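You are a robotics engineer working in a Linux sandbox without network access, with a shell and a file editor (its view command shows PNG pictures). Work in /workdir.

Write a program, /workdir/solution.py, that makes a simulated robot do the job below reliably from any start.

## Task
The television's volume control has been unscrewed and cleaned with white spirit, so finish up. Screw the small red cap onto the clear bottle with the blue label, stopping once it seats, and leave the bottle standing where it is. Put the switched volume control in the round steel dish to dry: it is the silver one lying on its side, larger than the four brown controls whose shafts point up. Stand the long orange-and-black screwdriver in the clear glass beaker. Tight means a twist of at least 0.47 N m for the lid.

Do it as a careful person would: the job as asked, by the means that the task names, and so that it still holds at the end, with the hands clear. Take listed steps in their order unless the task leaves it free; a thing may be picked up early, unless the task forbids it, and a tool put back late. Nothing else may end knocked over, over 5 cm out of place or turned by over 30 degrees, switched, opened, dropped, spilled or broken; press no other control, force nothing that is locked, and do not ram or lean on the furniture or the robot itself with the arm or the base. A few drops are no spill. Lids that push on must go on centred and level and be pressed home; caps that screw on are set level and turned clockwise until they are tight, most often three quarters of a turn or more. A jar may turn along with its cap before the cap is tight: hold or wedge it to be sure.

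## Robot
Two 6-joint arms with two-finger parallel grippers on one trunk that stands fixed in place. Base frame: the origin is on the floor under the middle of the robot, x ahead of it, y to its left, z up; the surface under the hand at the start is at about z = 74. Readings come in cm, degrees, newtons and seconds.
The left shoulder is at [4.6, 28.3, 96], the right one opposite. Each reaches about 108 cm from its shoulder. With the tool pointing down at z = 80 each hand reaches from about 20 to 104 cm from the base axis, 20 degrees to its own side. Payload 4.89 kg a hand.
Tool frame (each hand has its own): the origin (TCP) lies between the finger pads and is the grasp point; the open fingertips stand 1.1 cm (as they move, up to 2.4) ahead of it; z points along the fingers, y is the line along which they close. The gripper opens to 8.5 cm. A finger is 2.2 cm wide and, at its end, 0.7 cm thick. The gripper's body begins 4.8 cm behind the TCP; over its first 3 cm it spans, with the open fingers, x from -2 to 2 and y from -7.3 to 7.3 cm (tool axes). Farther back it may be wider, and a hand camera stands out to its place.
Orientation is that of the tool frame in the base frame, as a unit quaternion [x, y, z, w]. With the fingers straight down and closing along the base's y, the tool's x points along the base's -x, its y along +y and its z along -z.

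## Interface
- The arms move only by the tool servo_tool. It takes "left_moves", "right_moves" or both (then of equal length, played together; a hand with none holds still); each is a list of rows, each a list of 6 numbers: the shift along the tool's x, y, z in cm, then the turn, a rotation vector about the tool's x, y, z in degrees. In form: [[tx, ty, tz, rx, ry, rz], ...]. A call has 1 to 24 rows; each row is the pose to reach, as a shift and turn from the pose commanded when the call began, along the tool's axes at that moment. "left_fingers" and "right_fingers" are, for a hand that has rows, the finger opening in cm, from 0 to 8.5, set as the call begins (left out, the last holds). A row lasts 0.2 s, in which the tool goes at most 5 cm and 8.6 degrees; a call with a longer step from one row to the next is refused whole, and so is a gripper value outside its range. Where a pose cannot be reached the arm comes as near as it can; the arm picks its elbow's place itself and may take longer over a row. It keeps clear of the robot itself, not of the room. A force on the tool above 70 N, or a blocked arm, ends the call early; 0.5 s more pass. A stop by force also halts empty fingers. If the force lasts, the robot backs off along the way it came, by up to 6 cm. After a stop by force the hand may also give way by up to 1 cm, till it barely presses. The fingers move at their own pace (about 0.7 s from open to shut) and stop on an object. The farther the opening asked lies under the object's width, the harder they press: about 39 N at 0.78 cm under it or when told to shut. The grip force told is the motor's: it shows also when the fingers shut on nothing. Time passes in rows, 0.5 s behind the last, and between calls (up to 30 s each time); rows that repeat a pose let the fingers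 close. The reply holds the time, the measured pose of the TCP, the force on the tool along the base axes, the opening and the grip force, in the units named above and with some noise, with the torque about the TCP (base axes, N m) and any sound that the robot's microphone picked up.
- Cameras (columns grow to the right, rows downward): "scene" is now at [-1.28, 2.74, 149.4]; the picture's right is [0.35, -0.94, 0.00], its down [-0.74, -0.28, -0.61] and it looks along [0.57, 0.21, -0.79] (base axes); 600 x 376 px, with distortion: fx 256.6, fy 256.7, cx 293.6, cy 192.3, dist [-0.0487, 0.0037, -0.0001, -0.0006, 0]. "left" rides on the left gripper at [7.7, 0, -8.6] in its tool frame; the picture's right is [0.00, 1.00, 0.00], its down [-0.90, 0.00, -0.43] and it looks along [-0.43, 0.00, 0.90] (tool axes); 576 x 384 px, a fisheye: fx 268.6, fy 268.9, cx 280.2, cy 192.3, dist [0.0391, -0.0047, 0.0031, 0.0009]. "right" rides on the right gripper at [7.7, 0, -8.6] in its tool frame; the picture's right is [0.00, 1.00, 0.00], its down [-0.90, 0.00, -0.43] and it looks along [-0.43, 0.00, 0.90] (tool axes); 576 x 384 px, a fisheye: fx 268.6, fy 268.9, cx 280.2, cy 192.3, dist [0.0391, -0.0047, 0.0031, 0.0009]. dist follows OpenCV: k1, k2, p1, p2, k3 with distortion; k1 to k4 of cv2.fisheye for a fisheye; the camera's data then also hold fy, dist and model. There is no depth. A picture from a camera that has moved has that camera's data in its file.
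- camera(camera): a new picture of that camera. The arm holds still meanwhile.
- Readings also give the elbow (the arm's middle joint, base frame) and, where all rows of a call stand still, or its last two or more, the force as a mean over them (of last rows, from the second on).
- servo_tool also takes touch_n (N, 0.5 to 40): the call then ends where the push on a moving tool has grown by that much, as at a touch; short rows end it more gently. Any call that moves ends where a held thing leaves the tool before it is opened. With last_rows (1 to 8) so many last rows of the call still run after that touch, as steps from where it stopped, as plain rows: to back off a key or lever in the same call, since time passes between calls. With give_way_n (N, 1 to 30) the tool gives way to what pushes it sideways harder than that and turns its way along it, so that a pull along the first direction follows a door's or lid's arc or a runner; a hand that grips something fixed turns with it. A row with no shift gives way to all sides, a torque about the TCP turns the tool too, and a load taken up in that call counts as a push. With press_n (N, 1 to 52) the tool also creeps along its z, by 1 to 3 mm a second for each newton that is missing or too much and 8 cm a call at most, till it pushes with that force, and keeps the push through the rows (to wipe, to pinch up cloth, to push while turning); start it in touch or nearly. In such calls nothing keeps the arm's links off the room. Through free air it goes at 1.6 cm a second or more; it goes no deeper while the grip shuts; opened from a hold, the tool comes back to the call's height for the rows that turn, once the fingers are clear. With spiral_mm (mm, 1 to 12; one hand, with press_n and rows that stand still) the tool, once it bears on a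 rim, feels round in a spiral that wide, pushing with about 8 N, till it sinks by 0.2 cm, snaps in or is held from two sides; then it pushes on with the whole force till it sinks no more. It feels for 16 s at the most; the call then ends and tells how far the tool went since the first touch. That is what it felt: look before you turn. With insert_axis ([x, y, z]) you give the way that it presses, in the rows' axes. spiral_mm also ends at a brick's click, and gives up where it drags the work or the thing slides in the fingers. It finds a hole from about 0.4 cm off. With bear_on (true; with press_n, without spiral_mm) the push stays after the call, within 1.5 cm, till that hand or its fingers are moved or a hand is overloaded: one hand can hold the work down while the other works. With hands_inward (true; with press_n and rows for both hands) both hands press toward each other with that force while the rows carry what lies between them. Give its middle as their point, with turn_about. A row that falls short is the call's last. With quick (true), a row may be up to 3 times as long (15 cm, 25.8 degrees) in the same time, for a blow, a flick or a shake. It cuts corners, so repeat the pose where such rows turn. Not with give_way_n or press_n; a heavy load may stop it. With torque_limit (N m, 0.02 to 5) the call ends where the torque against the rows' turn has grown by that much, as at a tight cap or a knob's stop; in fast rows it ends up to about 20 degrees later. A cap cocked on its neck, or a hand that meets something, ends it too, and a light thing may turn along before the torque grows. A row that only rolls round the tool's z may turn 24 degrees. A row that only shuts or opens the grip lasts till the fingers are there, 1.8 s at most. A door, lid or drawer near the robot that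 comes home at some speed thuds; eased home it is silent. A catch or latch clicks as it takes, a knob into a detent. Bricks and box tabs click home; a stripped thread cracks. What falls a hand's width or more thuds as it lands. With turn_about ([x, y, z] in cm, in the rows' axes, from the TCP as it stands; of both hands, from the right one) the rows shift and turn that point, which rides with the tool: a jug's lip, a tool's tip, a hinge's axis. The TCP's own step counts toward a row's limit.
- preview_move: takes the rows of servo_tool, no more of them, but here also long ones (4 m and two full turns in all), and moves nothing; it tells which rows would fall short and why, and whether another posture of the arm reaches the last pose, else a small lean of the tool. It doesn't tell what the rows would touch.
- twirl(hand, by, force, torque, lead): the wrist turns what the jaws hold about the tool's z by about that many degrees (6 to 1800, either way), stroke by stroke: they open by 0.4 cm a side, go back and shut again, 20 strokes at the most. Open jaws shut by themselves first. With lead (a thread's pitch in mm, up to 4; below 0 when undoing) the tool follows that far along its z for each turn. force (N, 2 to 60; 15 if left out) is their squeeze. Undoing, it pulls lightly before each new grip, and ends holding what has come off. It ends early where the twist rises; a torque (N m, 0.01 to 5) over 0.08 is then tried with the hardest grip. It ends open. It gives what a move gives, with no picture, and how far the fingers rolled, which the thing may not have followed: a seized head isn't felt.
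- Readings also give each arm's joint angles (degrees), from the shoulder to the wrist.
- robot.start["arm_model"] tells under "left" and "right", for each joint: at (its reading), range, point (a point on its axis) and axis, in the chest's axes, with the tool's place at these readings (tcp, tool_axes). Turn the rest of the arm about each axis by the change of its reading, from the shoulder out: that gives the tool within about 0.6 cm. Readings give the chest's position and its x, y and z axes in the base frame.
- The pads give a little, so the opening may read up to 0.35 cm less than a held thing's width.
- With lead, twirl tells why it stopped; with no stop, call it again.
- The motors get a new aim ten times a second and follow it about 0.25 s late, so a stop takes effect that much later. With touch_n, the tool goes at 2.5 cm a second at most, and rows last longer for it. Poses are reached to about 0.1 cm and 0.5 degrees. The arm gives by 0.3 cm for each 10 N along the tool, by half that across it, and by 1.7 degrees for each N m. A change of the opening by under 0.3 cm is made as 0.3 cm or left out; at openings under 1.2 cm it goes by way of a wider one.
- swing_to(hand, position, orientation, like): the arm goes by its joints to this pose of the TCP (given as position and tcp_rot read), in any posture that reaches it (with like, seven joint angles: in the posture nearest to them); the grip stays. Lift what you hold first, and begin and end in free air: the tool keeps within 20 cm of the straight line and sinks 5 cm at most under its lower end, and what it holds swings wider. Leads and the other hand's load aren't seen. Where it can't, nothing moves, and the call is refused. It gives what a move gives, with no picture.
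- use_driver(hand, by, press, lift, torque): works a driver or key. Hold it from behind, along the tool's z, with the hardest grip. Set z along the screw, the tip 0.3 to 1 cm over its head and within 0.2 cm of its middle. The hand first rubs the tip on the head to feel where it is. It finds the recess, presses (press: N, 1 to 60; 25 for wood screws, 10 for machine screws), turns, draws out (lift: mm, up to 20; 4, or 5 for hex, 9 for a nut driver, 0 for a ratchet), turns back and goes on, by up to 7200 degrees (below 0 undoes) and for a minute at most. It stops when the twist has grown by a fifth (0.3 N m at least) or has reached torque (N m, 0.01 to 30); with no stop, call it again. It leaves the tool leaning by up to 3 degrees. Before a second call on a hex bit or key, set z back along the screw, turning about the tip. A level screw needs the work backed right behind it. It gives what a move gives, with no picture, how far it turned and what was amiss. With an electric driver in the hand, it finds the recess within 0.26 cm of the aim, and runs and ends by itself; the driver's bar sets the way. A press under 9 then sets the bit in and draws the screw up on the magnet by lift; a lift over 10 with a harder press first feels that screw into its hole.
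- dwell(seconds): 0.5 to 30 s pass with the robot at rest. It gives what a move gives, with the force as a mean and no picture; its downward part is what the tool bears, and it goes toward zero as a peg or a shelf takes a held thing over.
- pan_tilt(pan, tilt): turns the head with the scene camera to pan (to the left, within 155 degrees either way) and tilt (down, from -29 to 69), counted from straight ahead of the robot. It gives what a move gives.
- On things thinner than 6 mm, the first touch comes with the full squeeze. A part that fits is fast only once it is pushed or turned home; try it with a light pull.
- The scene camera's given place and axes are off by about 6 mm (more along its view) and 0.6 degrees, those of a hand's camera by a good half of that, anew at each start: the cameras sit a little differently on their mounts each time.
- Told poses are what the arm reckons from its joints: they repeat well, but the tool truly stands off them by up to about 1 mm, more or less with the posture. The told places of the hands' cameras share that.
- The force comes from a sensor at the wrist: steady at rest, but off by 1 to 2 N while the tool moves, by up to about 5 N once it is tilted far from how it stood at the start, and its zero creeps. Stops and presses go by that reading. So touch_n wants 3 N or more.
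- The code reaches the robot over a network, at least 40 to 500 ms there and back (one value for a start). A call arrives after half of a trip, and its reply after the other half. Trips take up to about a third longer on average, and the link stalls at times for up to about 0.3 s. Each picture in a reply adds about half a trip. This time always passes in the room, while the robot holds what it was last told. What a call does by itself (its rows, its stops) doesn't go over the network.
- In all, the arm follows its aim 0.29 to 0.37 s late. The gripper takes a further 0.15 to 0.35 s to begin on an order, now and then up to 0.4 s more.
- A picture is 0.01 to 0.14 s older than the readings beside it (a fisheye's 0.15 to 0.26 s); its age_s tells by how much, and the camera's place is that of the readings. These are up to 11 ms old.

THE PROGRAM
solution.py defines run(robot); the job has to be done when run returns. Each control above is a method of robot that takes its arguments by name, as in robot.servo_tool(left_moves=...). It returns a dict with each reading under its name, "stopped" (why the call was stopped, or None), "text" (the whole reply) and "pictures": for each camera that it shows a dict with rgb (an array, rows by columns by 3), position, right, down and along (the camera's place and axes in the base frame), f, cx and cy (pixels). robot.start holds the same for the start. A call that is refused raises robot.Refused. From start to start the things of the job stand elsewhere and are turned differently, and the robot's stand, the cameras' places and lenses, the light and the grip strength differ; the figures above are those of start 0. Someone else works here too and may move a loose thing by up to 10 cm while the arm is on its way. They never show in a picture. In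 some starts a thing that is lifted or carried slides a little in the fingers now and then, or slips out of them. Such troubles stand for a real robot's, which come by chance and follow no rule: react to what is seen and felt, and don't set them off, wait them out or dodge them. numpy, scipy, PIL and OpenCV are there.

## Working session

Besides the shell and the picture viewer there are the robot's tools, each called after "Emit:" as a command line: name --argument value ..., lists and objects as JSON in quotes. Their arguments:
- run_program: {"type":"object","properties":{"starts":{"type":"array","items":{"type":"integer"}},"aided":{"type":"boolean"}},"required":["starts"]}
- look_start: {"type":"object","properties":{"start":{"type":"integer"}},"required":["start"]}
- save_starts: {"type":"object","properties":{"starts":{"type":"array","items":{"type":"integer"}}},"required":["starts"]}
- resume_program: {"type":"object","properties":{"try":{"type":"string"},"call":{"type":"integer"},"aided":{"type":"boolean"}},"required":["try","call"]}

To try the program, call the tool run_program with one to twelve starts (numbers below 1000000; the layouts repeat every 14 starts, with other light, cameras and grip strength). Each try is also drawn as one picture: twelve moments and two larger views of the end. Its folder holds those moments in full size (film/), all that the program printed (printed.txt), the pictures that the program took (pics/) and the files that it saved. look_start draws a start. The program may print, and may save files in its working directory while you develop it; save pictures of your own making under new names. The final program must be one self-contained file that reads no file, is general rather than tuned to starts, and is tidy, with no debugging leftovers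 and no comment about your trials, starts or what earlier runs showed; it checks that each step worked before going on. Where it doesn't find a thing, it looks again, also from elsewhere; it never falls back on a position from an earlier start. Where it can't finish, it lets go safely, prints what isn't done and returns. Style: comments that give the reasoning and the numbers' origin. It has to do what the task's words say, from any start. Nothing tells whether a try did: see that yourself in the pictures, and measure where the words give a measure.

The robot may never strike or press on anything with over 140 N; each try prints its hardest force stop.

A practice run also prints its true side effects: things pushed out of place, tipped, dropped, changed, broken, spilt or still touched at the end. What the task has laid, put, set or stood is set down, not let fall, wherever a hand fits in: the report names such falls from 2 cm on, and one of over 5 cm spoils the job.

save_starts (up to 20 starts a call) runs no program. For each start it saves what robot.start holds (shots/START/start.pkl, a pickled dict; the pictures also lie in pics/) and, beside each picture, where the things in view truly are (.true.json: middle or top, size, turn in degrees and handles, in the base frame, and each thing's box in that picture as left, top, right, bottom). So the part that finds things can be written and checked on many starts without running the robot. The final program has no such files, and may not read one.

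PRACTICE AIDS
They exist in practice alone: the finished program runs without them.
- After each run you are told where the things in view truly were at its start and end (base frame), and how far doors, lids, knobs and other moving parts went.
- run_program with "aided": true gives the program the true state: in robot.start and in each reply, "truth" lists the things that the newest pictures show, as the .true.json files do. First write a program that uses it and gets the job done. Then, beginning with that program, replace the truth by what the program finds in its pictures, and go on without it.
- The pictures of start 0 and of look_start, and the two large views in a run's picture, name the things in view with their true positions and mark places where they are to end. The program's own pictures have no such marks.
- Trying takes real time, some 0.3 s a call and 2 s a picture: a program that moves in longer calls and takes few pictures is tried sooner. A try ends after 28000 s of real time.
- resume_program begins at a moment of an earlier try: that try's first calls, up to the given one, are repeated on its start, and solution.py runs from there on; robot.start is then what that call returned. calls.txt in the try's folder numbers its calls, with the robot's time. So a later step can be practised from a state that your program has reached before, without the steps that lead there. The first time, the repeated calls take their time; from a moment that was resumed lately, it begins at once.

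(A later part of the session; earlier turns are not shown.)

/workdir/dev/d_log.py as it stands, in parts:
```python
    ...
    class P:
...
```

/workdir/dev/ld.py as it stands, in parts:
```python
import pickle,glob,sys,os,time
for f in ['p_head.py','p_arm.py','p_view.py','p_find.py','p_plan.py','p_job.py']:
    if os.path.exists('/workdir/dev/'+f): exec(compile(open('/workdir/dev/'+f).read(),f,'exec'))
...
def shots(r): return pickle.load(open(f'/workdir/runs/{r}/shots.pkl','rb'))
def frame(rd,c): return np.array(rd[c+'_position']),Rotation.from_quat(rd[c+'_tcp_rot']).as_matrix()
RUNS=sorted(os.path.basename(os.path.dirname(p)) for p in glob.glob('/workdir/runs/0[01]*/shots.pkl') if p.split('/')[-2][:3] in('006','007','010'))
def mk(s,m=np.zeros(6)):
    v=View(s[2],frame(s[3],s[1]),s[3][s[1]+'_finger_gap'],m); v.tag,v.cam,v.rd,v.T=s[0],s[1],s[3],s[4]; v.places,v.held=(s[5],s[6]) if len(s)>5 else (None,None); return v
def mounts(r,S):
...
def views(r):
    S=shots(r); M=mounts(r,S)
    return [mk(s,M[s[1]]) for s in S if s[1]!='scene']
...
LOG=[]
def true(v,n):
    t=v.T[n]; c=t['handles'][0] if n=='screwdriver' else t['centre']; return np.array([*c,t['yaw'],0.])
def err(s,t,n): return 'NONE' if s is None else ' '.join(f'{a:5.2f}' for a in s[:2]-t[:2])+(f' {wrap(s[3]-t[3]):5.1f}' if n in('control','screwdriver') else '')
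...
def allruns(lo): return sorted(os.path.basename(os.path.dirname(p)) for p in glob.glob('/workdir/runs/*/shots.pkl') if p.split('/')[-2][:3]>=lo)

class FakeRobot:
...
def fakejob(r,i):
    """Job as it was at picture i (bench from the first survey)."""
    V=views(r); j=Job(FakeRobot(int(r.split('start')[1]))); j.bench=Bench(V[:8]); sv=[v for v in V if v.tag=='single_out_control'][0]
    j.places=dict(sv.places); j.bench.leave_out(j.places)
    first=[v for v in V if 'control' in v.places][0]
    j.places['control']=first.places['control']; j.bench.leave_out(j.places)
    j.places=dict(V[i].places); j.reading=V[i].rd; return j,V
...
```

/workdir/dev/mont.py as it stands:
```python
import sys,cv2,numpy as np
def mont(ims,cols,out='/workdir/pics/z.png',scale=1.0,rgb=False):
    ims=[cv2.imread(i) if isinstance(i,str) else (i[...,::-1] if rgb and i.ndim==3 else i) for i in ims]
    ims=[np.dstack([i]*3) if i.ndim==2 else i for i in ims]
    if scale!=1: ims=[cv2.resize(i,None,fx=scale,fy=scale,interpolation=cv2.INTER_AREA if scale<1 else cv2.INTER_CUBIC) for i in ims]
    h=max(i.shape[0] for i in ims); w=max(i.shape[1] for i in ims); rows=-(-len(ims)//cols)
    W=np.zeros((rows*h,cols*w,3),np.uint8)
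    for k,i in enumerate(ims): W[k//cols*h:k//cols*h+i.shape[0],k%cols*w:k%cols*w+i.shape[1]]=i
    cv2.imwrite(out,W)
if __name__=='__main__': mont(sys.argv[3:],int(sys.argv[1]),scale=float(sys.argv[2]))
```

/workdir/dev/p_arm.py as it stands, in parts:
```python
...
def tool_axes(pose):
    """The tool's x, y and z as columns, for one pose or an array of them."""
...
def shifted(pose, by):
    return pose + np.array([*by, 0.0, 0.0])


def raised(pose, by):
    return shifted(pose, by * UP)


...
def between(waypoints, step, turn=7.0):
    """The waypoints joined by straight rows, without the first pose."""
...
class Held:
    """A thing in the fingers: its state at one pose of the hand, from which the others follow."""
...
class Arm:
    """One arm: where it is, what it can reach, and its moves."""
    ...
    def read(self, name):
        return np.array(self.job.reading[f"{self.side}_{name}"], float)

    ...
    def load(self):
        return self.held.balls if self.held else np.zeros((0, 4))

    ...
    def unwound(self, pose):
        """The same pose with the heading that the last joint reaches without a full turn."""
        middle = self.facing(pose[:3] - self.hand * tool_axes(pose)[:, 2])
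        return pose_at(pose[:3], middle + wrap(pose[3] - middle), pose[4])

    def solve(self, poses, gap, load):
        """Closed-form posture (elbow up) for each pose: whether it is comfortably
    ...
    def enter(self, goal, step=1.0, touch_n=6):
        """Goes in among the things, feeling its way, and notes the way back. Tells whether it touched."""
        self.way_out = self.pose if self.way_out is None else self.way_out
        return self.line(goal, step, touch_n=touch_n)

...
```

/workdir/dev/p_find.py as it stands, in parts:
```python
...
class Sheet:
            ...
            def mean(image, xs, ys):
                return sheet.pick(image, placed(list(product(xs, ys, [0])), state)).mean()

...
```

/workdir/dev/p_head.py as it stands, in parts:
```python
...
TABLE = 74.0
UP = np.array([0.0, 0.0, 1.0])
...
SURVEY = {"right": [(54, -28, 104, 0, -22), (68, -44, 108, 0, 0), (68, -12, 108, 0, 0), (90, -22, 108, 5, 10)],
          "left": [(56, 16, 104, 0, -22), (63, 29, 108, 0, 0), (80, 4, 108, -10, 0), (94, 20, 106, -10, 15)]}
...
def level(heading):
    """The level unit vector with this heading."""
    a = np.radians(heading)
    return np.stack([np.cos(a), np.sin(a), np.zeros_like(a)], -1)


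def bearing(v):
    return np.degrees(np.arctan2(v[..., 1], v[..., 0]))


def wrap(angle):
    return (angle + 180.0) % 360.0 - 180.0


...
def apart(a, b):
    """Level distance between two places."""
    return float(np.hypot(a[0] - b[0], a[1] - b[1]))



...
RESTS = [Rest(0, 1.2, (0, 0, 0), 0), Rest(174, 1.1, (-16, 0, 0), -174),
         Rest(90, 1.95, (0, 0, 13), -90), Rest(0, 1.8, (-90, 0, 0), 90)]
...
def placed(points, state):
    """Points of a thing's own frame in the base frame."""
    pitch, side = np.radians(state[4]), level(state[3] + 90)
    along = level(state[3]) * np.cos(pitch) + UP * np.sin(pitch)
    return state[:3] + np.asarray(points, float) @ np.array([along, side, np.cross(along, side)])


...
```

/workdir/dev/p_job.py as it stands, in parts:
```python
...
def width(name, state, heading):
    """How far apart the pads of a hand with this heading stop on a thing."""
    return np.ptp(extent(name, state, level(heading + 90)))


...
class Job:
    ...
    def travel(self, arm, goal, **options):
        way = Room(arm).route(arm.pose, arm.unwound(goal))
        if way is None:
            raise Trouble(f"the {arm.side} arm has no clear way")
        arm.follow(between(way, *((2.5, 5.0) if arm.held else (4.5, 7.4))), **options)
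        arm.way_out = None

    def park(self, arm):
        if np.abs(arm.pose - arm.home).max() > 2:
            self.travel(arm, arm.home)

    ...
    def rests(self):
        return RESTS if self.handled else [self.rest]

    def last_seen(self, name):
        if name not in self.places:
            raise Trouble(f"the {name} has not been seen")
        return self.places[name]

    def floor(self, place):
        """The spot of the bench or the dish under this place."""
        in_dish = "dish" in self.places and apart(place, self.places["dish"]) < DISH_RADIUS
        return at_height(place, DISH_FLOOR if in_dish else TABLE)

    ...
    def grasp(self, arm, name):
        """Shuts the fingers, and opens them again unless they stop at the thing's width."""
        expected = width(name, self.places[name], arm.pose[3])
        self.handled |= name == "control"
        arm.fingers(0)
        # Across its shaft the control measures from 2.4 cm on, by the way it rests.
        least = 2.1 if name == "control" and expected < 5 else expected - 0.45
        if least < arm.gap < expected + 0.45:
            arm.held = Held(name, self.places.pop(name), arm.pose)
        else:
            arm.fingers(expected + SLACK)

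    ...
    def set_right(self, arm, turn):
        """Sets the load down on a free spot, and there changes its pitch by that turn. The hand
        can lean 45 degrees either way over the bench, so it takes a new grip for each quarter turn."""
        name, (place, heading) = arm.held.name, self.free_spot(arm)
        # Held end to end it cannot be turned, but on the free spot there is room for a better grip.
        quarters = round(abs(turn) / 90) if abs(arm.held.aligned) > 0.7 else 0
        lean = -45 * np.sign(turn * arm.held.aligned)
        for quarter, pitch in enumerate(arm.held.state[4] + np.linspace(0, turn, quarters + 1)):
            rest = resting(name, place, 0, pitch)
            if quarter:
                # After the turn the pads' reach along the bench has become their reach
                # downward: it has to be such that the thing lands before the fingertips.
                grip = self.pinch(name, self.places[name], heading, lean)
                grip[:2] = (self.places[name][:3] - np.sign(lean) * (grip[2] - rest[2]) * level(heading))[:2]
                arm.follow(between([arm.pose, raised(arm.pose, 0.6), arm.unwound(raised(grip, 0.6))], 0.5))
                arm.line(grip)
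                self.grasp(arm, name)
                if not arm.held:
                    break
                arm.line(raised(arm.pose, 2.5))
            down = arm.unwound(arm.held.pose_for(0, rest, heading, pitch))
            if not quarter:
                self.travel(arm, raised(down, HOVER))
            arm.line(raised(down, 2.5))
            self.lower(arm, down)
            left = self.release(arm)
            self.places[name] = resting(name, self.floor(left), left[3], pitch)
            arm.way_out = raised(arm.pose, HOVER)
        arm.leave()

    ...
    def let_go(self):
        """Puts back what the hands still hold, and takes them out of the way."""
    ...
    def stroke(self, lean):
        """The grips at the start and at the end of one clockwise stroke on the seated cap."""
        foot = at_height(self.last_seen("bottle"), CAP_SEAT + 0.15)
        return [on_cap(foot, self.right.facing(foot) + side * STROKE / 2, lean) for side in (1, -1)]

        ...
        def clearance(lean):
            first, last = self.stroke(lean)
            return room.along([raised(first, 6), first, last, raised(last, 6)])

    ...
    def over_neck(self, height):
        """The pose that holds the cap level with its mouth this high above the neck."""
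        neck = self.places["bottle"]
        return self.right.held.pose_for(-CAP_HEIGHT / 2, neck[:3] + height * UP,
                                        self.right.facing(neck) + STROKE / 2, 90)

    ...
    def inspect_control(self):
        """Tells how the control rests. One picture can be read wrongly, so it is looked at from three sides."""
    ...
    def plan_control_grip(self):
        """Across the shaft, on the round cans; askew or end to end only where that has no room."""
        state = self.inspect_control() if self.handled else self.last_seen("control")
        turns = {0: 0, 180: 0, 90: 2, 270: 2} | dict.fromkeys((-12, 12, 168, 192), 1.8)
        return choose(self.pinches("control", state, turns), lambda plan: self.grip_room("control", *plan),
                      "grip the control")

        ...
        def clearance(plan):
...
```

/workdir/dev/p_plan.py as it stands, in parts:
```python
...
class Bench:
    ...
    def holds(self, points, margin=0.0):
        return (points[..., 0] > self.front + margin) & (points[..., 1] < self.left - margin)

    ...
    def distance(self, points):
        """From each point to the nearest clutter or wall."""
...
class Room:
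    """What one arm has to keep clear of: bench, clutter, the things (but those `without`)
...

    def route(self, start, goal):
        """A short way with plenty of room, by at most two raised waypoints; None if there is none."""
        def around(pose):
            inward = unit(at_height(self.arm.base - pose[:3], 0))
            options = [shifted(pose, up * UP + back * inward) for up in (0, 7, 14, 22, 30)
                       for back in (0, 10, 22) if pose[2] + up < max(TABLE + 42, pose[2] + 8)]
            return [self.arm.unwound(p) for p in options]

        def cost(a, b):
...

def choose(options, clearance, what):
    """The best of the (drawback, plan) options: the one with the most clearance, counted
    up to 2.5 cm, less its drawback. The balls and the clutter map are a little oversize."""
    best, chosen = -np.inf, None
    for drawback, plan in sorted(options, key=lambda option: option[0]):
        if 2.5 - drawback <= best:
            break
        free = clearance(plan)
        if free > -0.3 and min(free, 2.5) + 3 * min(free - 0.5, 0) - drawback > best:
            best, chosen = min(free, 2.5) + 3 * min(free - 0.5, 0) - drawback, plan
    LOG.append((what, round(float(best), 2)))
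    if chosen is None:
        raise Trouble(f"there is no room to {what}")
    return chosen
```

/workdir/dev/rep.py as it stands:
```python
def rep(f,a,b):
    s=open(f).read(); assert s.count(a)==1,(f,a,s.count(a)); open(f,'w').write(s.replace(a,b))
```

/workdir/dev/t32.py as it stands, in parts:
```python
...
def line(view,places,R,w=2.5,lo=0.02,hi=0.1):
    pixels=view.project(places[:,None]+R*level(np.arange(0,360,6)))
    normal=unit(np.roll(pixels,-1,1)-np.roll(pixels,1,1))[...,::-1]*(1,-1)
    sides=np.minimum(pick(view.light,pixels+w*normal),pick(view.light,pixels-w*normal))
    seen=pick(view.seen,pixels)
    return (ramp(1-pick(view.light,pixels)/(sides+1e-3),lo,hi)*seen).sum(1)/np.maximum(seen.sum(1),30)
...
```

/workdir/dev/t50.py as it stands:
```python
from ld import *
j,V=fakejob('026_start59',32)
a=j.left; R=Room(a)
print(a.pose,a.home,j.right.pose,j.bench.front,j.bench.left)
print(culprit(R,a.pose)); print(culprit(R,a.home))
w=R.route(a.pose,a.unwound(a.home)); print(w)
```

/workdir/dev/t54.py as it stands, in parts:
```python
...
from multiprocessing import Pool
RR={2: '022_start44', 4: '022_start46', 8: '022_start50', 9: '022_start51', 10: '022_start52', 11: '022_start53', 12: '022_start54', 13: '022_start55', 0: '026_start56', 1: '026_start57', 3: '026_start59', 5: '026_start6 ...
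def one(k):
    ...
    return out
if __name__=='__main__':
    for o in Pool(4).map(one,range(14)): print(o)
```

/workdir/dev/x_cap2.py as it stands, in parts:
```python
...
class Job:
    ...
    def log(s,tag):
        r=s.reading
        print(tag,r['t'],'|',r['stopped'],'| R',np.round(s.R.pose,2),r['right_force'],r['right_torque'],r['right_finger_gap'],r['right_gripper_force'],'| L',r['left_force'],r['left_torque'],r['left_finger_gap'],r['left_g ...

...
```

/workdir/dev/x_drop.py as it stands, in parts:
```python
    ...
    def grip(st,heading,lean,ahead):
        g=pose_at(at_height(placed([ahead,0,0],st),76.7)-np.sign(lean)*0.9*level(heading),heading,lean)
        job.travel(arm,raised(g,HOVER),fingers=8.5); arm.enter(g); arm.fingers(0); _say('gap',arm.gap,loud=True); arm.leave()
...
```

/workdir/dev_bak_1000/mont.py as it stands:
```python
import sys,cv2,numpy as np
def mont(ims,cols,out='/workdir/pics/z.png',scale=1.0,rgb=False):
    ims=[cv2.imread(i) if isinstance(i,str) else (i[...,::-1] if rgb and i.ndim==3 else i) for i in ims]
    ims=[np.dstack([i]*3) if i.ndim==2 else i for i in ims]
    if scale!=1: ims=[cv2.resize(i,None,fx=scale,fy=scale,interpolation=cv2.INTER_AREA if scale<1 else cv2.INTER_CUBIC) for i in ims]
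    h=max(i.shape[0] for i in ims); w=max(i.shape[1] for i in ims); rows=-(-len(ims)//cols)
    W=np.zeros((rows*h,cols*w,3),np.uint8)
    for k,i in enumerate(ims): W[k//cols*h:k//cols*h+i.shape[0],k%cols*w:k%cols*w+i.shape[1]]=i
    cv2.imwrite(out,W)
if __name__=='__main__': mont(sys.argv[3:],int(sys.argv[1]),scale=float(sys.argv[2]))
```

```bash
cd /workdir; grep -h -E "SKEW|heard|TROUBLE" runs/027_start1[12]/log.txt | sed "s/np.float64//g; s/array//g" | cut -c1-330
```

```text
 109.8 SKEW 30 30 0.0 {'before': [[86.3, 5.1, 75.2], -16.0, 0], 'exp': (4.219811246920252), 'gap': 3.84, 'shut': [[86.4, 4.9, 75.2], -15.0, 0], 'pose': ([15., 30.]), 'up': [[86.5, 5.0, 81.6], -15.0, 1], 'gap2': 3.84, 'rise': (6.4), 'end': [[86.5, 4.9, 75.2], -15.0, 0]}
 133.0 TROUBLE the control slipped out of the fingers
 133.0 SKEW 45 30 TROUBLE the control slipped out of the fingers {'before': [[86.5, 4.9, 75.2], -15.0, 0], 'exp': (4.751343449920897), 'gap': 3.84, 'shut': [[86.8, 4.5, 75.2], -17.0, 0], 'pose': ([31., 30.])}
 230.6 SKEW 60 30 0.14 {'before': [[68.1, 2.0, 75.2], -72.0, 0], 'exp': (5.328658069601555), 'gap': 3.71, 'shut': [[68.2, 1.0, 75.2], -71.0, 0], 'pose': ([-10.,  50.]), 'up': [[68.6, 1.1, 81.5], -83.0, 3], 'gap2': 3.28, 'rise': (6.4), 'end': [[68.7, 1.0, 75.2], -84.0, 0]}
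 230.6 TROUBLE there is no room to grip
 230.6 SKEW 75 30 TROUBLE there is no room to grip {}
 333.0 SKEW 105 30 -0.03 {'before': [[68.7, 1.0, 75.2], -84.0, 0], 'exp': (6.133835082498983), 'gap': 6.24, 'shut': [[68.8, 0.8, 75.2], -81.0, 0], 'pose': ([-156.,   30.]), 'up': [[68.7, 0.9, 81.6], -81.0, 0], 'gap2': 6.24, 'rise': (6.3), 'end': [[68.9, 0.8, 75.2], -80.0, 0]}
 371.7 SKEW 120 30 0.37 {'before': [[68.9, 0.8, 75.2], -80.0, 0], 'exp': (6.002129434496869), 'gap': 4.67, 'shut': [[69.1, -0.6, 75.2], -101.0, 0], 'pose': ([-134.,   30.]), 'up': [[69.1, -0.4, 81.6], -105.0, 16], 'gap2': 4.61, 'rise': (6.4), 'end': [[69.1, -0.4, 75.2], -105.0, 0]}
 409.6 SKEW 135 30 0.19 {'before': [[69.1, -0.4, 75.2], -105.0, 0], 'exp': (5.452802791555687), 'gap': 4.67, 'shut': [[69.3, -1.5, 75.2], -112.0, 1], 'pose': ([-149.,   30.]), 'up': [[69.6, -1.2, 81.7], -119.0, 9], 'gap2': 4.61, 'rise': (6.5), 'end': [[69.5, -1.3, 75.2], -119.0, 0]}
 447.9 SKEW 150 30 0.61 {'before': [[69.5, -1.3, 75.2], -119.0, 0], 'exp': (4.774739346766458), 'gap': 4.56, 'shut': [[69.7, -1.9, 75.2], -121.0, 0], 'pose': ([-148.,   30.]), 'up': [[70.3, -1.2, 81.2], -148.0, 9], 'gap2': 3.6, 'rise': (6.4), 'end': [[70.4, -1.2, 75.2], -147.0, 0]}
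 494.6 SKEW 45 0 0.03 {'before': [[70.4, -1.2, 75.2], -147.0, 0], 'exp': (4.757065599421186), 'gap': 3.81, 'shut': [[70.0, -1.1, 75.2], -147.0, 0], 'pose': ([-100.,   -0.]), 'up': [[69.9, -1.0, 81.7], -147.0, 0], 'gap2': 3.81, 'rise': (6.5), 'end': [[70.0, -1.1, 75.2], -147.0, 0]}
 532.0 SKEW 60 0 0.09 {'before': [[70.0, -1.1, 75.2], -147.0, 0], 'exp': (5.333460089816937), 'gap': 3.68, 'shut': [[69.1, -1.3, 75.2], -145.0, 0], 'pose': ([-87.,   0.]), 'up': [[69.1, -1.9, 81.5], -168.0, 3], 'gap2': 3.2, 'rise': (6.4), 'end': [[69.1, -2.0, 75.2], -169.0, 0]}
 532.0 TROUBLE there is no room to grip
 532.0 SKEW 120 0 TROUBLE there is no room to grip {}
 594.2 TROUBLE there is no room to grip
 594.2 SKEW 135 0 TROUBLE there is no room to grip {}
  93.9 SKEW 30 30 -0.01 {'before': [[84.7, 4.5, 75.2], -27.0, 0], 'exp': (4.218488425300759), 'gap': 3.89, 'shut': [[84.8, 4.2, 75.2], -26.0, 0], 'pose': ([ 4., 30.]), 'up': [[84.8, 4.2, 81.7], -26.0, 0], 'gap2': 3.89, 'rise': (6.5), 'end': [[84.8, 4.2, 75.2], -25.0, 0]}
 125.2 SKEW 45 30 0.0 {'before': [[84.8, 4.2, 75.2], -25.0, 0], 'exp': (4.763619247922177), 'gap': 3.83, 'shut': [[85.0, 3.8, 75.2], -27.0, 0], 'pose': ([21., 30.]), 'up': [[84.9, 3.7, 81.7], -27.0, 0], 'gap2': 3.83, 'rise': (6.5), 'end': [[85.0, 3.8, 75.2], -27.0, 0]}
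 156.9 SKEW 60 30 -0.01 {'before': [[85.0, 3.8, 75.2], -27.0, 0], 'exp': (5.34044047051071), 'gap': 3.76, 'shut': [[85.7, 3.3, 75.2], -20.0, 0], 'pose': ([35., 30.]), 'up': [[85.7, 3.3, 81.7], -20.0, 1], 'gap2': 3.76, 'rise': (6.5), 'end': [[85.8, 3.4, 75.2], -20.0, 0]}
 188.8 SKEW 75 30 0.0 {'before': [[85.8, 3.4, 75.2], -20.0, 0], 'exp': (5.568580526838059), 'gap': 3.27, 'shut': [[87.0, 3.3, 75.2], -17.0, 0], 'pose': ([56., 20.]), 'up': [[87.1, 3.2, 81.5], -17.0, 0], 'gap2': 3.27, 'rise': (6.2), 'end': [[87.0, 3.3, 75.2], -17.0, 0]}
 223.0 SKEW 105 30 0.01 {'before': [[87.0, 3.3, 75.2], -17.0, 0], 'exp': (6.1344142594718285), 'gap': 6.27, 'shut': [[86.9, 3.3, 75.2], -17.0, 0], 'pose': ([-90.,  30.]), 'up': [[87.0, 3.2, 81.5], -17.0, 1], 'gap2': 6.27, 'rise': (6.3), 'end': [[87.0, 3.3, 75.2], -17.0, 0]}
 252.8 SKEW 120 30 0.0 {'before': [[87.0, 3.3, 75.2], -17.0, 0], 'exp': (6.004752738494604), 'gap': 6.17, 'shut': [[87.1, 3.3, 75.2], -16.0, 0], 'pose': ([-87.,  30.]), 'up': [[87.1, 3.3, 81.6], -16.0, 0], 'gap2': 6.17, 'rise': (6.4), 'end': [[87.2, 3.3, 75.2], -16.0, 0]}
 283.7 SKEW 135 30 0.04 {'before': [[87.2, 3.3, 75.2], -16.0, 0], 'exp': (5.463193939739689), 'gap': 4.69, 'shut': [[88.1, 3.4, 75.2], -24.0, 0], 'pose': ([-60.,  30.]), 'up': [[88.1, 3.3, 81.8], -24.0, 0], 'gap2': 4.69, 'rise': (6.6), 'end': [[88.0, 3.3, 75.2], -24.0, 0]}
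 314.2 SKEW 150 30 0.01 {'before': [[88.0, 3.3, 75.2], -24.0, 0], 'exp': (4.76396829253213), 'gap': 4.55, 'shut': [[88.4, 3.5, 75.2], -25.0, 0], 'pose': ([-52.,  30.]), 'up': [[88.4, 3.4, 81.5], -26.0, 1], 'gap2': 4.55, 'rise': (6.3), 'end': [[88.4, 3.5, 75.2], -25.0, 0]}
 347.1 SKEW 45 0 0.0 {'before': [[88.4, 3.5, 75.2], -25.0, 0], 'exp': (4.753522037565665), 'gap': 3.8, 'shut': [[88.6, 3.1, 75.2], -25.0, 0], 'pose': ([21., 10.]), 'up': [[88.7, 3.1, 81.7], -25.0, 0], 'gap2': 3.8, 'rise': (6.5), 'end': [[88.6, 3.1, 75.2], -25.0, 0]}
 378.7 SKEW 60 0 -0.01 {'before': [[88.6, 3.1, 75.2], -25.0, 0], 'exp': (5.33297248677172), 'gap': 3.63, 'shut': [[89.1, 2.5, 75.2], -25.0, 1], 'pose': ([36., 10.]), 'up': [[89.1, 2.6, 81.6], -25.0, 0], 'gap2': 3.63, 'rise': (6.4), 'end': [[89.2, 2.5, 75.2], -25.0, 0]}
 413.3 SKEW 120 0 0.0 {'before': [[89.2, 2.5, 75.2], -25.0, 0], 'exp': (5.997187647900166), 'gap': 4.75, 'shut': [[90.2, 2.1, 75.2], -37.0, 0], 'pose': ([-84.,  10.]), 'up': [[90.1, 2.1, 81.5], -37.0, 0], 'gap2': 4.75, 'rise': (6.3), 'end': [[90.2, 2.2, 75.2], -36.0, 0]}
 444.4 SKEW 135 0 -0.02 {'before': [[90.2, 2.2, 75.2], -36.0, 0], 'exp': (5.458427482832194), 'gap': 4.69, 'shut': [[91.1, 2.1, 75.2], -41.0, 0], 'pose': ([-77.,  20.]), 'up': [[91.0, 2.1, 81.7], -41.0, 1], 'gap2': 4.69, 'rise': (6.5), 'end': [[91.1, 2.1, 75.2], -41.0, 0]}
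```

```bash
cd /workdir/dev
python - <<'E'
from rep import rep
rep('p_job.py','''        """Across the shaft, on the round cans; askew or end to end only where that has no room."""
        state = self.inspect_control() if self.handled else self.last_seen("control")
        turns = {0: 0, 180: 0, 90: 2, 270: 2} | dict.fromkeys((-12, 12, 168, 192), 1.8)
''','''        """Across the shaft, on the round cans; askew, by its corners, only where that has little room."""
        state = self.inspect_control() if self.handled else self.last_seen("control")
        turns = {turn: min(abs(wrap(2 * turn)) / 20, 2.2) for turn in range(0, 360, 15)}
''')
rep('p_job.py','''        # Across its shaft the control measures from 2.4 cm on, by the way it rests.
        least = 2.1 if name == "control" and expected < 5 else expected - 0.45
''','''        # The control's shaft and lugs may pass beside the pads; its cans alone are 2.4 cm thick.
        least = 2.1 if name == "control" else expected - 0.45
''')
rep('p_job.py','''        # Held end to end it cannot be turned, but on the free spot there is room for a better grip.
        quarters = round(abs(turn) / 90) if abs(arm.held.aligned) > 0.7 else 0
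''','''        # Held askew it cannot be turned, but on the free spot there is room for a better grip.
        quarters = round(abs(turn) / 90) if abs(arm.held.aligned) > 0.95 else 0
''')
s=open('p_plan.py').read()
a=s.index('    def route(self, start, goal):'); b=s.index('def choose(')
s=s[:a]+'''    def detours(self, pose, asides):
        """Waypoints above a pose, drawn in toward the shoulder and shifted sideways."""
        inward = bearing(self.arm.base - pose[:3])
        return [self.arm.unwound(shifted(pose, up * UP + back * level(inward) + aside * level(inward + 90)))
                for up, back, aside in product((0, 7, 14, 22, 30), (0, 10, 22), asides)
                if pose[2] + up < max(TABLE + 42, pose[2] + 8)]

    def cost(self, a, b, margin):
        """The length of a straight move, more if it is risky; infinite if it does not keep the margin."""
        rows = between([a, b], 2.5, 6.0)
        free = self.clearance(rows)
        if free.min() < margin:
            return np.inf
        # Close shaves cost extra, since a loose thing may have been shifted meanwhile,
        # and so does carrying a thing where it would fall to the floor.
        extra = 0.4 * np.mean(np.maximum(7 - free, 0) ** 2)
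        if self.arm.held:
            extra += 10 * np.mean(~self.bench.holds(rows, 8))
        return (np.linalg.norm(b[:3] - a[:3]) + 0.1 * np.hypot(*(b - a)[3:])) * (1 + extra)

    def route(self, start, goal):
        """A short way with plenty of room, by two waypoints; None if there is none.
        Wider detours, and then narrower margins, are tried only when they are needed."""
        here, there = self.clearance(np.array([start, goal]))
        if there < -0.6:
            return None
        for asides, margin in (((0,), 1.5), ((0, 12, -12), 1.5), ((0, 12, -12), 0.3)):
            margin = min(margin, there - 0.2, here - 0.2 if here > -np.inf else 0.0)
            firsts = [(self.cost(start, a, margin), a) for a in self.detours(start, asides) + [self.arm.home]]
            lasts = [(self.cost(b, goal, margin), b) for b in self.detours(goal, asides)]
            best, way = np.inf, None
            for ends, a, b in sorted(((ca + cb, a, b) for ca, a in firsts for cb, b in lasts),
                                     key=lambda option: option[0]):
                if ends + np.linalg.norm(b[:3] - a[:3]) < best:
                    total = ends + self.cost(a, b, margin)
                    if total < best:
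                        best, way = total, [start, a, b, goal]
            if way:
                return way
        return None


'''+s[b:]
open('p_plan.py','w').write(s)
E
python t50.py
cat > mc.py <<'E'
"""Offline planning check: the job's logic with perfect perception and a kinematic robot."""
from ld import *
import ld, traceback
from multiprocessing import Pool
RR={2: '022_start44', 4: '022_start46', 8: '022_start50', 9: '022_start51', 10: '022_start52', 11: '022_start53', 12: '022_start54', 13: '022_start55', 0: '026_start56', 1: '026_start57', 3: '026_start59', 5: '026_start61', 6: '026_start62', 7: '026_start63'}
def base(k):
    f=f'/tmp/mc{k}.pkl'
    if not os.path.exists(f):
        V=views(RR[k]); i=[n for n,v in enumerate(V) if v.tag=='pick_up cap'][0]
        j,V=fakejob(RR[k],i); pickle.dump((j.bench,j.places),open(f,'wb'))
    return pickle.load(open(f,'rb'))
class Refused(Exception): pass
def setpose(arm,p):
    rd=arm.job.reading; rd[arm.side+'_position']=p[:3].copy(); rd[arm.side+'_tcp_rot']=Rotation.from_matrix(tool_axes(p)).as_quat()
def follow(arm,poses,fingers=None,**o):
    if fingers is not None: fing(arm,fingers)
    g,_,_=arm.solve(np.array(poses),arm.gap,arm.load)
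    if not g.all(): arm.job.notes.append('unreach')
    setpose(arm,np.array(poses[-1])); return False
def fing(arm,g): arm.job.reading[arm.side+'_finger_gap']=min(g,8.5); arm.job.reading[arm.side+'_gripper_force']=10
Arm.follow=follow; Arm.fingers=fing; Arm.picture=lambda a:'view'
class MC(Job):
    def find(s,name,views,sheet): s.places[name]=s.T[name].copy(); return s.places[name]
    def spot(s,name,view):
        if name in s.pending: s.T[name]=s.pending.pop(name)
        return s.find(name,None,None)
    def survey(s):
        if not s.in_doubt: return
        sideways=(0,-1,1)[s.surveys%3]
        for arm in (s.right,s.left):
            s.park(arm.other)
            for pose in SURVEY[arm.side]+np.array([-3*abs(sideways),6*sideways,0,20*sideways,0]):
                if Room(arm,gap=8.5).clearance(pose)[0]>1: s.travel(arm,pose,fingers=8.5)
                else: s.notes.append('skip')
        s.surveys+=1; s.park(s.left); s.in_doubt=False
    def grasp(s,arm,name):
        fing(arm,width(name,s.places[name],arm.pose[3])); arm.held=Held(name,s.places.pop(name),arm.pose)
        if name=='control': s.notes.append(f'askew{abs(wrap(2*(arm.pose[3]-arm.held.state[3])))/2:.0f}')
    def lower(s,arm,pose): arm.enter(pose); return 0
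    def release(s,arm):
        n=arm.held.name; st=Job.release(s,arm); s.T[n]=st.copy(); return st
    def refit(s,*a): pass
    def neck_stayed(s,v,w): return True
    def set_cap(s): s.right.line(s.over_neck(-1.55))
    def tighten(s,lean):
        a=s.right; a.held=None; f,l=s.stroke(lean); a.line(l); fing(a,5); a.way_out=raised(l,4)
ld.match_control=lambda v,p,r,rests:(1,JOB.T['control'],RESTS[0])
ld.fit_shape=lambda *a:(None,1); ld.edge_match=lambda *a:[1]
RAD={'cap':1.8,'control':3,'dish':7.5,'beaker':3.6,'bottle':3.8}
def discs(n,s): return [(*placed([x,0,0],s)[:2],1.7) for x in np.arange(-3,16,2)] if n=='screwdriver' else [(*s[:2],RAD[n])]
def okay(n,s,T,bench,gapmin):
    for x,y,r in discs(n,s):
        p=np.array([x,y,TABLE+0.3])
        if not bench.holds(p,r+1) or bench.distance(p[None])[0]<r+gapmin: return False
        if any(np.hypot(x-a,y-b)<r+c+gapmin for m in T if m!=n for a,b,c in discs(m,T[m])): return False
    return True
def moved(n,T,bench,rng,far,yaw,gapmin):
    for _ in range(200):
        s=T[n].copy(); s[:3]+=rng.uniform(0.3,1)*far*level(rng.uniform(0,360))
        if n in('control','screwdriver'): s[3]+=rng.uniform(-yaw,yaw)
        if okay(n,s,T,bench,gapmin): return s
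    return T[n].copy()
def one(a):
    global JOB
    k,seed,mode=a; rng=np.random.default_rng(seed*100+k); bench,P=base(k); t0=time.process_time()
    rb=FakeRobot(k); rb.Refused=Refused; rb.start=dict(rb.start); JOB=j=MC(rb); j.bench=bench; j.notes=[]; j.T={n:s.copy() for n,s in P.items()}; j.pending={}
    if mode=='new':
        for n in j.T: j.T[n]=moved(n,j.T,bench,rng,5 if n=='bottle' else 10,180,3)
    if mode=='moved':
        T=dict(j.T)
        for n in ('cap','control','dish','beaker','screwdriver'): T[n]=j.pending[n]=moved(n,T,bench,rng,10,30,1.5)
    j.places={n:s.copy() for n,s in j.T.items()}; j.surveys=seed%3; LOG.clear(); out=[]
    for name,step in (('cap',j.cap_bottle),('control',j.dry_control),('screwdriver',j.stand_screwdriver),('end',lambda:0)):
        try: j.let_go(); j.survey(); step()
        except Trouble as e: out.append(f'{name}: {e} <{[f.name for f in traceback.extract_tb(e.__traceback__)][-3:]}>')
    low=[(w,b) for w,b in [l for l in LOG if len(l)==2 and isinstance(l[1],float)] if -9<b<-1.6 and 'over the b' not in w]
    return a,out,low,j.notes,round(time.process_time()-t0,1),{n:np.round(s[[0,1,3]]).astype(int).tolist() for n,s in {**P,**j.T}.items()}
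if __name__=='__main__':
    mode,lo,hi=sys.argv[1],int(sys.argv[2]),int(sys.argv[3]); bad=n=0; cpu=[]
    for a,out,low,notes,t,T in Pool(2).imap(one,[(k,s,mode) for s in range(lo,hi) for k in range(14)]):
        n+=1; bad+=bool(out); cpu.append(t)
        if out or mode=='same' or 'unreach' in notes: print(a,out,low,notes,t,T if out else '',flush=True)
    print('bad',bad,'of',n,'cpu',np.percentile(cpu,[50,100]))
E
time python mc.py same 0 3
```

```text
[ 91.06  26.03 105.99  10.04  14.86] [ 45.  32. 112.   0.   0.] [ 44.99 -31.84 111.95   0.11   0.  ] 44.0 43.5
(np.True_, [('post', 27.3, 24, [91.0, 20.0, 110.0]), ('bench', 3.2, 32, [76.0, 41.0, 127.0]), ('other', 52.9, 29, [74.0, 25.0, 127.0]), ('table', 33.9, 15, [89.0, 31.0, 110.0])])
(np.True_, [('post', 34.0, 18, [46.0, 27.0, 111.0]), ('bench', 20.9, 8, [50.0, 32.0, 122.0]), ('other', 48.5, 25, [45.0, 26.0, 120.0]), ('table', 40.0, 15, [45.0, 38.0, 116.0])])
[array([ 91.06,  26.03, 105.99,  10.04,  14.86]), array([ 79.02,  16.08, 105.99,  10.04,  14.86]), array([ 45.,  32., 112.,  -0.,   0.]), array([ 45.,  32., 112.,  -0.,   0.])]
(0, 0, 'same') [] [] ['askew0'] 1.4 
(1, 0, 'same') [] [] ['askew0'] 1.9 
(2, 0, 'same') [] [] ['askew75'] 3.5 
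(3, 0, 'same') [] [] ['askew60'] 3.0 
(4, 0, 'same') [] [('grip the control', -1.64)] ['askew60'] 3.2 
(5, 0, 'same') [] [] ['askew0'] 2.2 
(6, 0, 'same') [] [] ['askew0'] 2.0 
(7, 0, 'same') [] [] ['askew0'] 2.1 
(8, 0, 'same') [] [] ['askew0'] 2.1 
(9, 0, 'same') [] [] ['askew0'] 1.8 
(10, 0, 'same') [] [] ['askew15'] 2.5 
(11, 0, 'same') [] [] ['askew0'] 1.4 
(12, 0, 'same') [] [] ['askew0'] 1.7 
(13, 0, 'same') [] [] ['askew0'] 2.2 
(0, 1, 'same') [] [] ['askew0'] 1.9 
(1, 1, 'same') [] [] ['askew0'] 1.8 
(2, 1, 'same') [] [] ['askew75'] 3.1 
(3, 1, 'same') [] [] ['askew60'] 2.2 
(4, 1, 'same') [] [('grip the control', -1.64)] ['askew60'] 2.7 
(5, 1, 'same') [] [] ['askew0'] 2.0 
(6, 1, 'same') [] [] ['askew0'] 2.2 
(7, 1, 'same') [] [] ['askew0'] 1.7 
(8, 1, 'same') [] [] ['askew0'] 1.8 
(9, 1, 'same') [] [] ['askew0'] 1.5 
(10, 1, 'same') [] [] ['askew15'] 2.1 
(11, 1, 'same') [] [] ['askew0'] 2.1 
(12, 1, 'same') [] [] ['askew0'] 2.4 
(13, 1, 'same') [] [] ['askew0'] 2.3 
(0, 2, 'same') [] [] ['askew0'] 1.6 
(1, 2, 'same') [] [] ['askew0'] 2.2 
(2, 2, 'same') [] [] ['askew75'] 2.5 
(3, 2, 'same') [] [] ['askew60'] 3.1 
(4, 2, 'same') [] [('grip the control', -1.64)] ['askew60'] 2.8 
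(5, 2, 'same') [] [] ['askew0'] 2.2 
(6, 2, 'same') [] [] ['askew0'] 1.8 
(7, 2, 'same') [] [] ['askew0'] 1.5 
(8, 2, 'same') [] [] ['askew0'] 1.8 
(9, 2, 'same') [] [] ['askew0'] 1.5 
(10, 2, 'same') [] [] ['askew15'] 2.3 
(11, 2, 'same') [] [] ['askew0'] 1.7 
(12, 2, 'same') [] [] ['askew0'] 2.1 
(13, 2, 'same') [] [] ['askew0'] 2.2 
bad 0 of 42 cpu [2.1 3.5]
real	1m6.819s
user	2m6.665s
sys	0m4.009s
```

```bash
cd /workdir/dev; time python mc.py moved 0 12 | cut -c1-420
```

```text
(1, 1, 'moved') ["control: there is no room to grip the control <['pick_up', 'plan_control_grip', 'choose']>"] [] [] 3.6 {'bottle': [88, -6, 0], 'dish': [56, 29, 0], 'beaker': [61, -41, 0], 'cap': [64, 18, 0], 'screwdriver': [65, -42, 167], 'control': [104, -2, 295]}
(2, 1, 'moved') ["control: there is no room to grip the control <['pick_up', 'plan_control_grip', 'choose']>"] [] [] 4.2 {'bottle': [89, -3, 0], 'dish': [56, 39, 0], 'beaker': [78, 10, 0], 'cap': [66, 8, 0], 'screwdriver': [82, 12, 207], 'control': [108, 5, 87]}
(7, 1, 'moved') ["control: there is no room to reach into the dish <['put_in_dish', 'plan_in_dish', 'choose']>"] [] ['askew45'] 3.8 {'bottle': [85, -9, 0], 'dish': [67, 31, 0], 'beaker': [74, -9, 0], 'cap': [62, 1, 0], 'screwdriver': [79, -9, 176], 'control': [79, -1, 35]}
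(0, 2, 'moved') ["screwdriver: there is no room to grip the screwdriver <['pick_up', 'plan_driver_grip', 'choose']>"] [] ['askew0'] 1.5 {'bottle': [87, -12, 0], 'dish': [65, 21, 0], 'beaker': [65, -17, 0], 'cap': [66, -2, 0], 'screwdriver': [58, -16, 456], 'control': [65, 21, 237]}
(1, 5, 'moved') ["control: there is no room to grip the control <['pick_up', 'plan_control_grip', 'choose']>"] [] [] 3.2 {'bottle': [88, -6, 0], 'dish': [56, 29, 0], 'beaker': [65, -40, 0], 'cap': [65, 8, 0], 'screwdriver': [69, -41, 168], 'control': [106, 4, 277]}
(5, 5, 'moved') ["control: there is no room to reach into the dish <['put_in_dish', 'plan_in_dish', 'choose']>"] [] ['askew0'] 2.6 {'bottle': [95, -2, 0], 'dish': [65, 27, 0], 'beaker': [67, -31, 0], 'cap': [67, -4, 0], 'screwdriver': [71, -31, 178], 'control': [81, -9, 114]}
(4, 6, 'moved') ["control: there is no room to grip the control <['pick_up', 'plan_control_grip', 'choose']>"] [('grip the control', -1.64)] [] 4.0 {'bottle': [88, -16, 0], 'dish': [59, 27, 0], 'beaker': [56, -34, 0], 'cap': [74, 0, 0], 'screwdriver': [60, -36, 514], 'control': [107, -4, 267]}
(5, 6, 'moved') ["control: there is no room to reach into the dish <['put_in_dish', 'plan_in_dish', 'choose']>"] [] ['askew0'] 2.8 {'bottle': [95, -2, 0], 'dish': [67, 25, 0], 'beaker': [70, -41, 0], 'cap': [72, 2, 0], 'screwdriver': [74, -41, 169], 'control': [78, -1, 84]}
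(13, 6, 'moved') ["screwdriver: the beaker's floor was not met <['one', 'stand_screwdriver']>"] [] ['askew75'] 4.5 {'bottle': [88, -5, 0], 'dish': [67, 19, 0], 'beaker': [80, -9, 0], 'cap': [67, 7, 0], 'screwdriver': [59, -24, 59], 'control': [67, 19, 208]}
(2, 7, 'moved') ["control: there is no room to grip the control <['pick_up', 'plan_control_grip', 'choose']>"] [] [] 4.5 {'bottle': [89, -3, 0], 'dish': [56, 39, 0], 'beaker': [78, 5, 0], 'cap': [71, 14, 0], 'screwdriver': [82, 7, 204], 'control': [107, 3, 86]}
bad 10 of 168 cpu [2.9 8.6]
real	4m24.310s
user	8m37.876s
sys	0m3.197s
```

```bash
cd /workdir/dev; time python mc.py new 0 12 | cut -c1-420
```

```text
(1, 0, 'new') ["screwdriver: there is no room to grip the screwdriver <['pick_up', 'plan_driver_grip', 'choose']>"] [] ['askew0'] 2.4 {'bottle': [86, -5, 0], 'dish': [62, 28, 0], 'beaker': [68, -46, 0], 'cap': [69, 17, 0], 'screwdriver': [58, -5, 386], 'control': [62, 28, 137]}
(10, 0, 'new') ["screwdriver: there is no room to grip the screwdriver <['pick_up', 'plan_driver_grip', 'choose']>"] [] ['askew0'] 1.7 {'bottle': [83, 1, 0], 'dish': [71, 27, 0], 'beaker': [71, -48, 0], 'cap': [72, 11, 0], 'screwdriver': [66, -11, 370], 'control': [71, 27, 261]}
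(12, 0, 'new') ["control: there is no room to reach into the dish <['put_in_dish', 'plan_in_dish', 'choose']>"] [] ['askew0'] 2.0 {'bottle': [89, -12, 0], 'dish': [60, 33, 0], 'beaker': [60, -21, 0], 'cap': [67, 10, 0], 'screwdriver': [65, -20, 188], 'control': [78, 0, 409]}
(2, 1, 'new') ["control: there is no room to grip the control <['pick_up', 'plan_control_grip', 'choose']>"] [] [] 2.4 {'bottle': [87, -4, 0], 'dish': [62, 35, 0], 'beaker': [80, 6, 0], 'cap': [68, 14, 0], 'screwdriver': [85, 8, 204], 'control': [109, 4, 94]}
(2, 3, 'new') ["control: there is no room to grip the control <['pick_up', 'plan_control_grip', 'choose']>"] [] [] 2.5 {'bottle': [88, -7, 0], 'dish': [63, 32, 0], 'beaker': [75, 0, 0], 'cap': [73, 19, 0], 'screwdriver': [80, 2, 202], 'control': [106, 2, 111]}
(4, 3, 'new') ["control: there is no room to grip the control <['pick_up', 'plan_control_grip', 'choose']>"] [] [] 2.8 {'bottle': [86, -18, 0], 'dish': [61, 23, 0], 'beaker': [59, -29, 0], 'cap': [68, -4, 0], 'screwdriver': [64, -29, 540], 'control': [105, -6, 314]}
(2, 4, 'new') ["control: there is no room to grip the control <['pick_up', 'plan_control_grip', 'choose']>"] [] [] 2.2 {'bottle': [86, -4, 0], 'dish': [62, 36, 0], 'beaker': [71, -5, 0], 'cap': [63, 14, 0], 'screwdriver': [75, -4, 199], 'control': [108, 2, 163]}
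(3, 4, 'new') ["control: there is no room to grip the control <['pick_up', 'plan_control_grip', 'choose']>"] [] [] 2.1 {'bottle': [83, -7, 0], 'dish': [63, 14, 0], 'beaker': [62, -41, 0], 'cap': [56, 0, 0], 'screwdriver': [66, -42, 528], 'control': [93, -6, -151]}
(4, 7, 'new') ["screwdriver: there is no room to grip the screwdriver <['pick_up', 'plan_driver_grip', 'choose']>"] [] ['askew0'] 1.5 {'bottle': [86, -14, 0], 'dish': [66, 25, 0], 'beaker': [63, -28, 0], 'cap': [66, 5, 0], 'screwdriver': [77, -16, 473], 'control': [66, 25, 202]}
(4, 9, 'new') ["control: there is no room to grip the control <['pick_up', 'plan_control_grip', 'choose']>"] [] [] 2.2 {'bottle': [87, -18, 0], 'dish': [59, 20, 0], 'beaker': [54, -30, 0], 'cap': [75, -7, 0], 'screwdriver': [59, -30, 538], 'control': [102, -8, 249]}
(10, 9, 'new') ["screwdriver: there is no room to grip the screwdriver <['pick_up', 'plan_driver_grip', 'choose']>"] [] ['askew0'] 1.9 {'bottle': [79, -5, 0], 'dish': [67, 28, 0], 'beaker': [73, -47, 0], 'cap': [69, -2, 0], 'screwdriver': [65, -16, 368], 'control': [67, 28, 123]}
bad 11 of 168 cpu [1.9 3.6]
real	2m49.564s
user	5m30.485s
sys	0m2.778s
```

```bash
cd /workdir/dev; cat > t55.py <<'E'
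from ld import *
for r in allruns('014'):
    if r[:3] not in('014','022','026'): continue
    S=shots(r); last={}; out=[]
    for i,s in enumerate(S):
        held=[h[1] for h in s[6]]
        for n,t in s[4].items():
            if n in last and apart(t['centre'],last[n]['centre'])>2 and abs(t['centre'][2]-last[n]['centre'][2])<0.3 and n not in held and apart(t['centre'],last[n]['centre'])<12:
                out.append(f"{n}@{s[0]} {last[n]['centre'][:2]}/{last[n]['yaw']}->{t['centre'][:2]}/{t['yaw']} d={apart(t['centre'],last[n]['centre']):.1f}")
            last[n]=t
    if out: print(r,int(r.split('start')[1])%14,out)
E
python t55.py
```

```text
014_start45 3 ['screwdriver@pick_up screwdriver [53.9, -15.7]/42.0->[53.3, -21.8]/40.0 d=6.1']
014_start46 4 ['cap@survey [70.0, 0.0]/-90.0->[75.5, 5.7]/0.0 d=7.9']
014_start48 6 ['control@survey [92.2, 1.1]/3.0->[85.9, 1.2]/168.0 d=6.3']
014_start49 7 ['control@pick_up control [79.8, 5.6]/35.0->[85.6, 1.3]/169.0 d=7.2']
022_start46 4 ['screwdriver@pick_up screwdriver [68.3, -18.2]/177.0->[74.1, -18.7]/179.0 d=5.8']
022_start52 10 ['screwdriver@pick_up screwdriver [61.1, -11.6]/100.0->[62.0, -18.7]/98.0 d=7.2']
022_start54 12 ['control@inspect_control [84.7, 4.5]/-27.0->[80.5, 9.9]/-58.0 d=6.8']
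022_start55 13 ['screwdriver@pick_up screwdriver [60.4, -12.2]/38.0->[62.9, -5.6]/38.0 d=7.1']
026_start56 0 ['control@pick_up control [79.4, 8.9]/-129.0->[85.1, 8.0]/-179.0 d=5.8']
026_start57 1 ['control@inspect_control [97.3, 4.5]/-58.0->[102.3, -3.8]/-30.0 d=9.7']
026_start58 2 ['beaker@pick_up cap [73.1, 1.7]/-162.0->[78.0, 6.2]/-158.0 d=6.7']
026_start59 3 ['cap@pick_up cap [53.7, -4.2]/-39.0->[57.9, -3.0]/-106.0 d=4.4']
026_start66 10 ['control@inspect_control [94.9, 3.7]/78.0->[95.5, -2.4]/84.0 d=6.1']
```

```bash
cd /workdir; sed -n '/stand_screwdriver/,$p' runs/026_start62/log.txt | cut -c1-200; echo; grep -n -B6 -A12 "find control NONE" runs/026_start66/log.txt | cut -c1-200
```

```text
 307.0 > stand_screwdriver
 307.0 > pick_up screwdriver
 311.7   pic17 right [ 61.  -35.3  87.3 -60.7 -39.9]
 311.7   find screwdriver [ 60.5 -34.3  75.5 479.6  -4.3] err [-0.1 -0.   0. ] -0 truepitch 0.0
 311.7       ('reach over the beaker', 2.5) ('grip the screwdriver', 2.5) [0.45, 0.0, 0.43, 0.91]
 321.3    right [ 60.9  -35.03  76.74 -60.34 -40.05] F [-0.9  0.  -2.6] gap 3.36 30.4  []
 332.0       ('reach over the beaker', 2.5)
 332.0 > watch
 337.7   pic18 left [ 46.4  10.6 105.7 -65.8  50. ]
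 337.7   find beaker [53.5 -5.3 83.3  0.  90. ] err [-0.1  0.3  4.6]
 337.7       [0.55, 0.24]
 339.5   pic19 right [ 55.9  -4.8 102.5  24.1  33.6]
 339.5   refit [ 56.6  -4.5 101.4 564.1 -77.4] err [-0.22 -0.03  0.  ] 2 truepitch -73.6
 339.5       ('refit', [0.54, 0.48, 0.55, 0.54, 0.27, 0.54, 0.58, 0.31, 0.42])
 339.5 > insert
 348.8    right [54.05 -5.1  91.03 24.13 34.2 ] F [-0.2 -0.4  0.4] gap 3.36 31.5 stopped in row 6 (right hand): the force on the tool changed by as much as was a []
 350.0   pic20 left [ 46.4  10.6 105.7 -65.8  50. ]
 350.0   find beaker NONE
 350.0       [0.46, 0.26]
 353.0       ('floor', 0.12)
 358.2       ('reach over the beaker', 2.5)
 358.2 > watch
 363.1   pic21 left [ 46.   11.1 105.6 -65.1  50. ]
 363.1   find beaker [53.4 -5.2 83.3  0.  90. ] err [-0.2  0.4  4.6]
 363.1       [0.54, 0.23]
 364.9   pic22 right [ 55.8  -4.3 102.4  25.1  34.3]
 364.9   refit [ 56.6  -3.9 101.3 565.  -78. ] err [-0.14 -0.02  0.  ] 2 truepitch -74.5
 364.9       ('refit', [0.49, 0.5, 0.49, 0.5, 0.48, 0.48, 0.51, 0.52, 0.36])
 364.9 > insert
 374.3    right [53.9  -5.03 91.02 25.09 34.36] F [0.  0.8 0.3] gap 3.36 30.6 stopped in row 7 (right hand): the force on the tool changed by as much as was a []
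 375.6   pic23 left [ 46.   11.1 105.6 -65.2  49.9]
 375.6   find beaker NONE
 375.6       [0.45, 0.26]
 378.5       ('floor', 0.1)
 383.7       ('reach over the beaker', 2.5)
 383.7 > watch
 388.7   pic24 left [ 45.9  11.1 105.6 -65.   49.8]
 388.7   find beaker [53.3 -5.2 83.3  0.  90. ] err [-0.3  0.4  4.6]
 388.7       [0.55, 0.24]
 390.5   pic25 right [ 55.6  -4.2 102.4  24.6  34.3]
 390.5   refit [ 56.4  -3.8 101.4 564.6 -78.3] err [-0.13 -0.13  0.07] 2 truepitch -74.2
 390.5       ('refit', [0.5, 0.49, 0.51, 0.51, 0.4, 0.52, 0.47, 0.55, 0.38])
 390.5 > insert
 399.9    right [53.82 -4.97 91.   25.08 34.04] F [-0.4 -0.3  1.1] gap 3.36 30.7 stopped in row 7 (right hand): the force on the tool changed by as much as was a []
 401.1   pic26 left [ 45.9  11.1 105.6 -65.   49.8]
 401.1   find beaker [53.4 -5.8 83.3  0.  90. ] err [-0.2 -0.2  4.6]
 401.1       [0.47, 0.25]
 406.0    right [56.86 -3.64 90.16 24.58 21.96] F [ 0.  -0.6  0.4] gap 5.04 0.1  []
 407.9       ('floor', 0.1)
 409.1 TRUTH moved screwdriver [53.3, -5.2, 84.5] [54.7, -4.5, 83.7]
 409.1   pic27 left [ 45.9  11.1 105.6 -65.   49.8]
 409.1       ('stands', 0.8)
 409.1 > let_go
 416.3 end cpu 39 pics 28

62- 230.9    right [79.33 -2.76 99.37  0.86 25.07] F [-0.9 -1.6  0.1] gap 6.76 0.0  []
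63- 234.3    left [ 79.33  -2.33  86.55 -45.09  64.92] F [-4.2 -1.5  0.7] gap 8.53 0.1  []
64- 243.5 > survey
65- 243.5 > dry_control
66- 243.5 > pick_up control
67- 249.9   pic14 right [94.6  2.9 87.1 79.2 39.8]
68: 249.9   find control NONE
69- 249.9       ('grip the control', 1.24) [0.06, 0.05] ('dish?', 0.09)
70- 249.9 > locate control
71- 260.2   pic15 right [ 83.6  10.3  91.7 -30.5  44.9]
72- 260.2   find control [94.6  3.7 75.2 77.9  0. ] err [-0.27  0.03  0.  ] -0
73- 260.2       [0.27, 0.02]
74- 270.0   pic16 right [94.5  2.9 87.2 77.9 39.9]
75- 270.0   find control [94.8  3.6 75.2 79.4  0. ] err [-0.1 -0.1  0. ] 1
76- 270.0       ('grip the control', 1.24) [0.32, 0.07]
77- 280.4    right [94.62  2.84 76.68 78.96 40.21] F [ 1.7 -2.6 -0.7] gap 0.0 31.3  []
78- 282.7    right [94.62  2.84 76.68 78.96 40.21] F [ 1.6 -2.3 -0.8] gap 5.75 0.1  []
79- 285.1 > inspect_control
80- 295.1 TRUTH moved control [94.9, 3.7, 75.2] [95.5, -2.4, 75.2]
```

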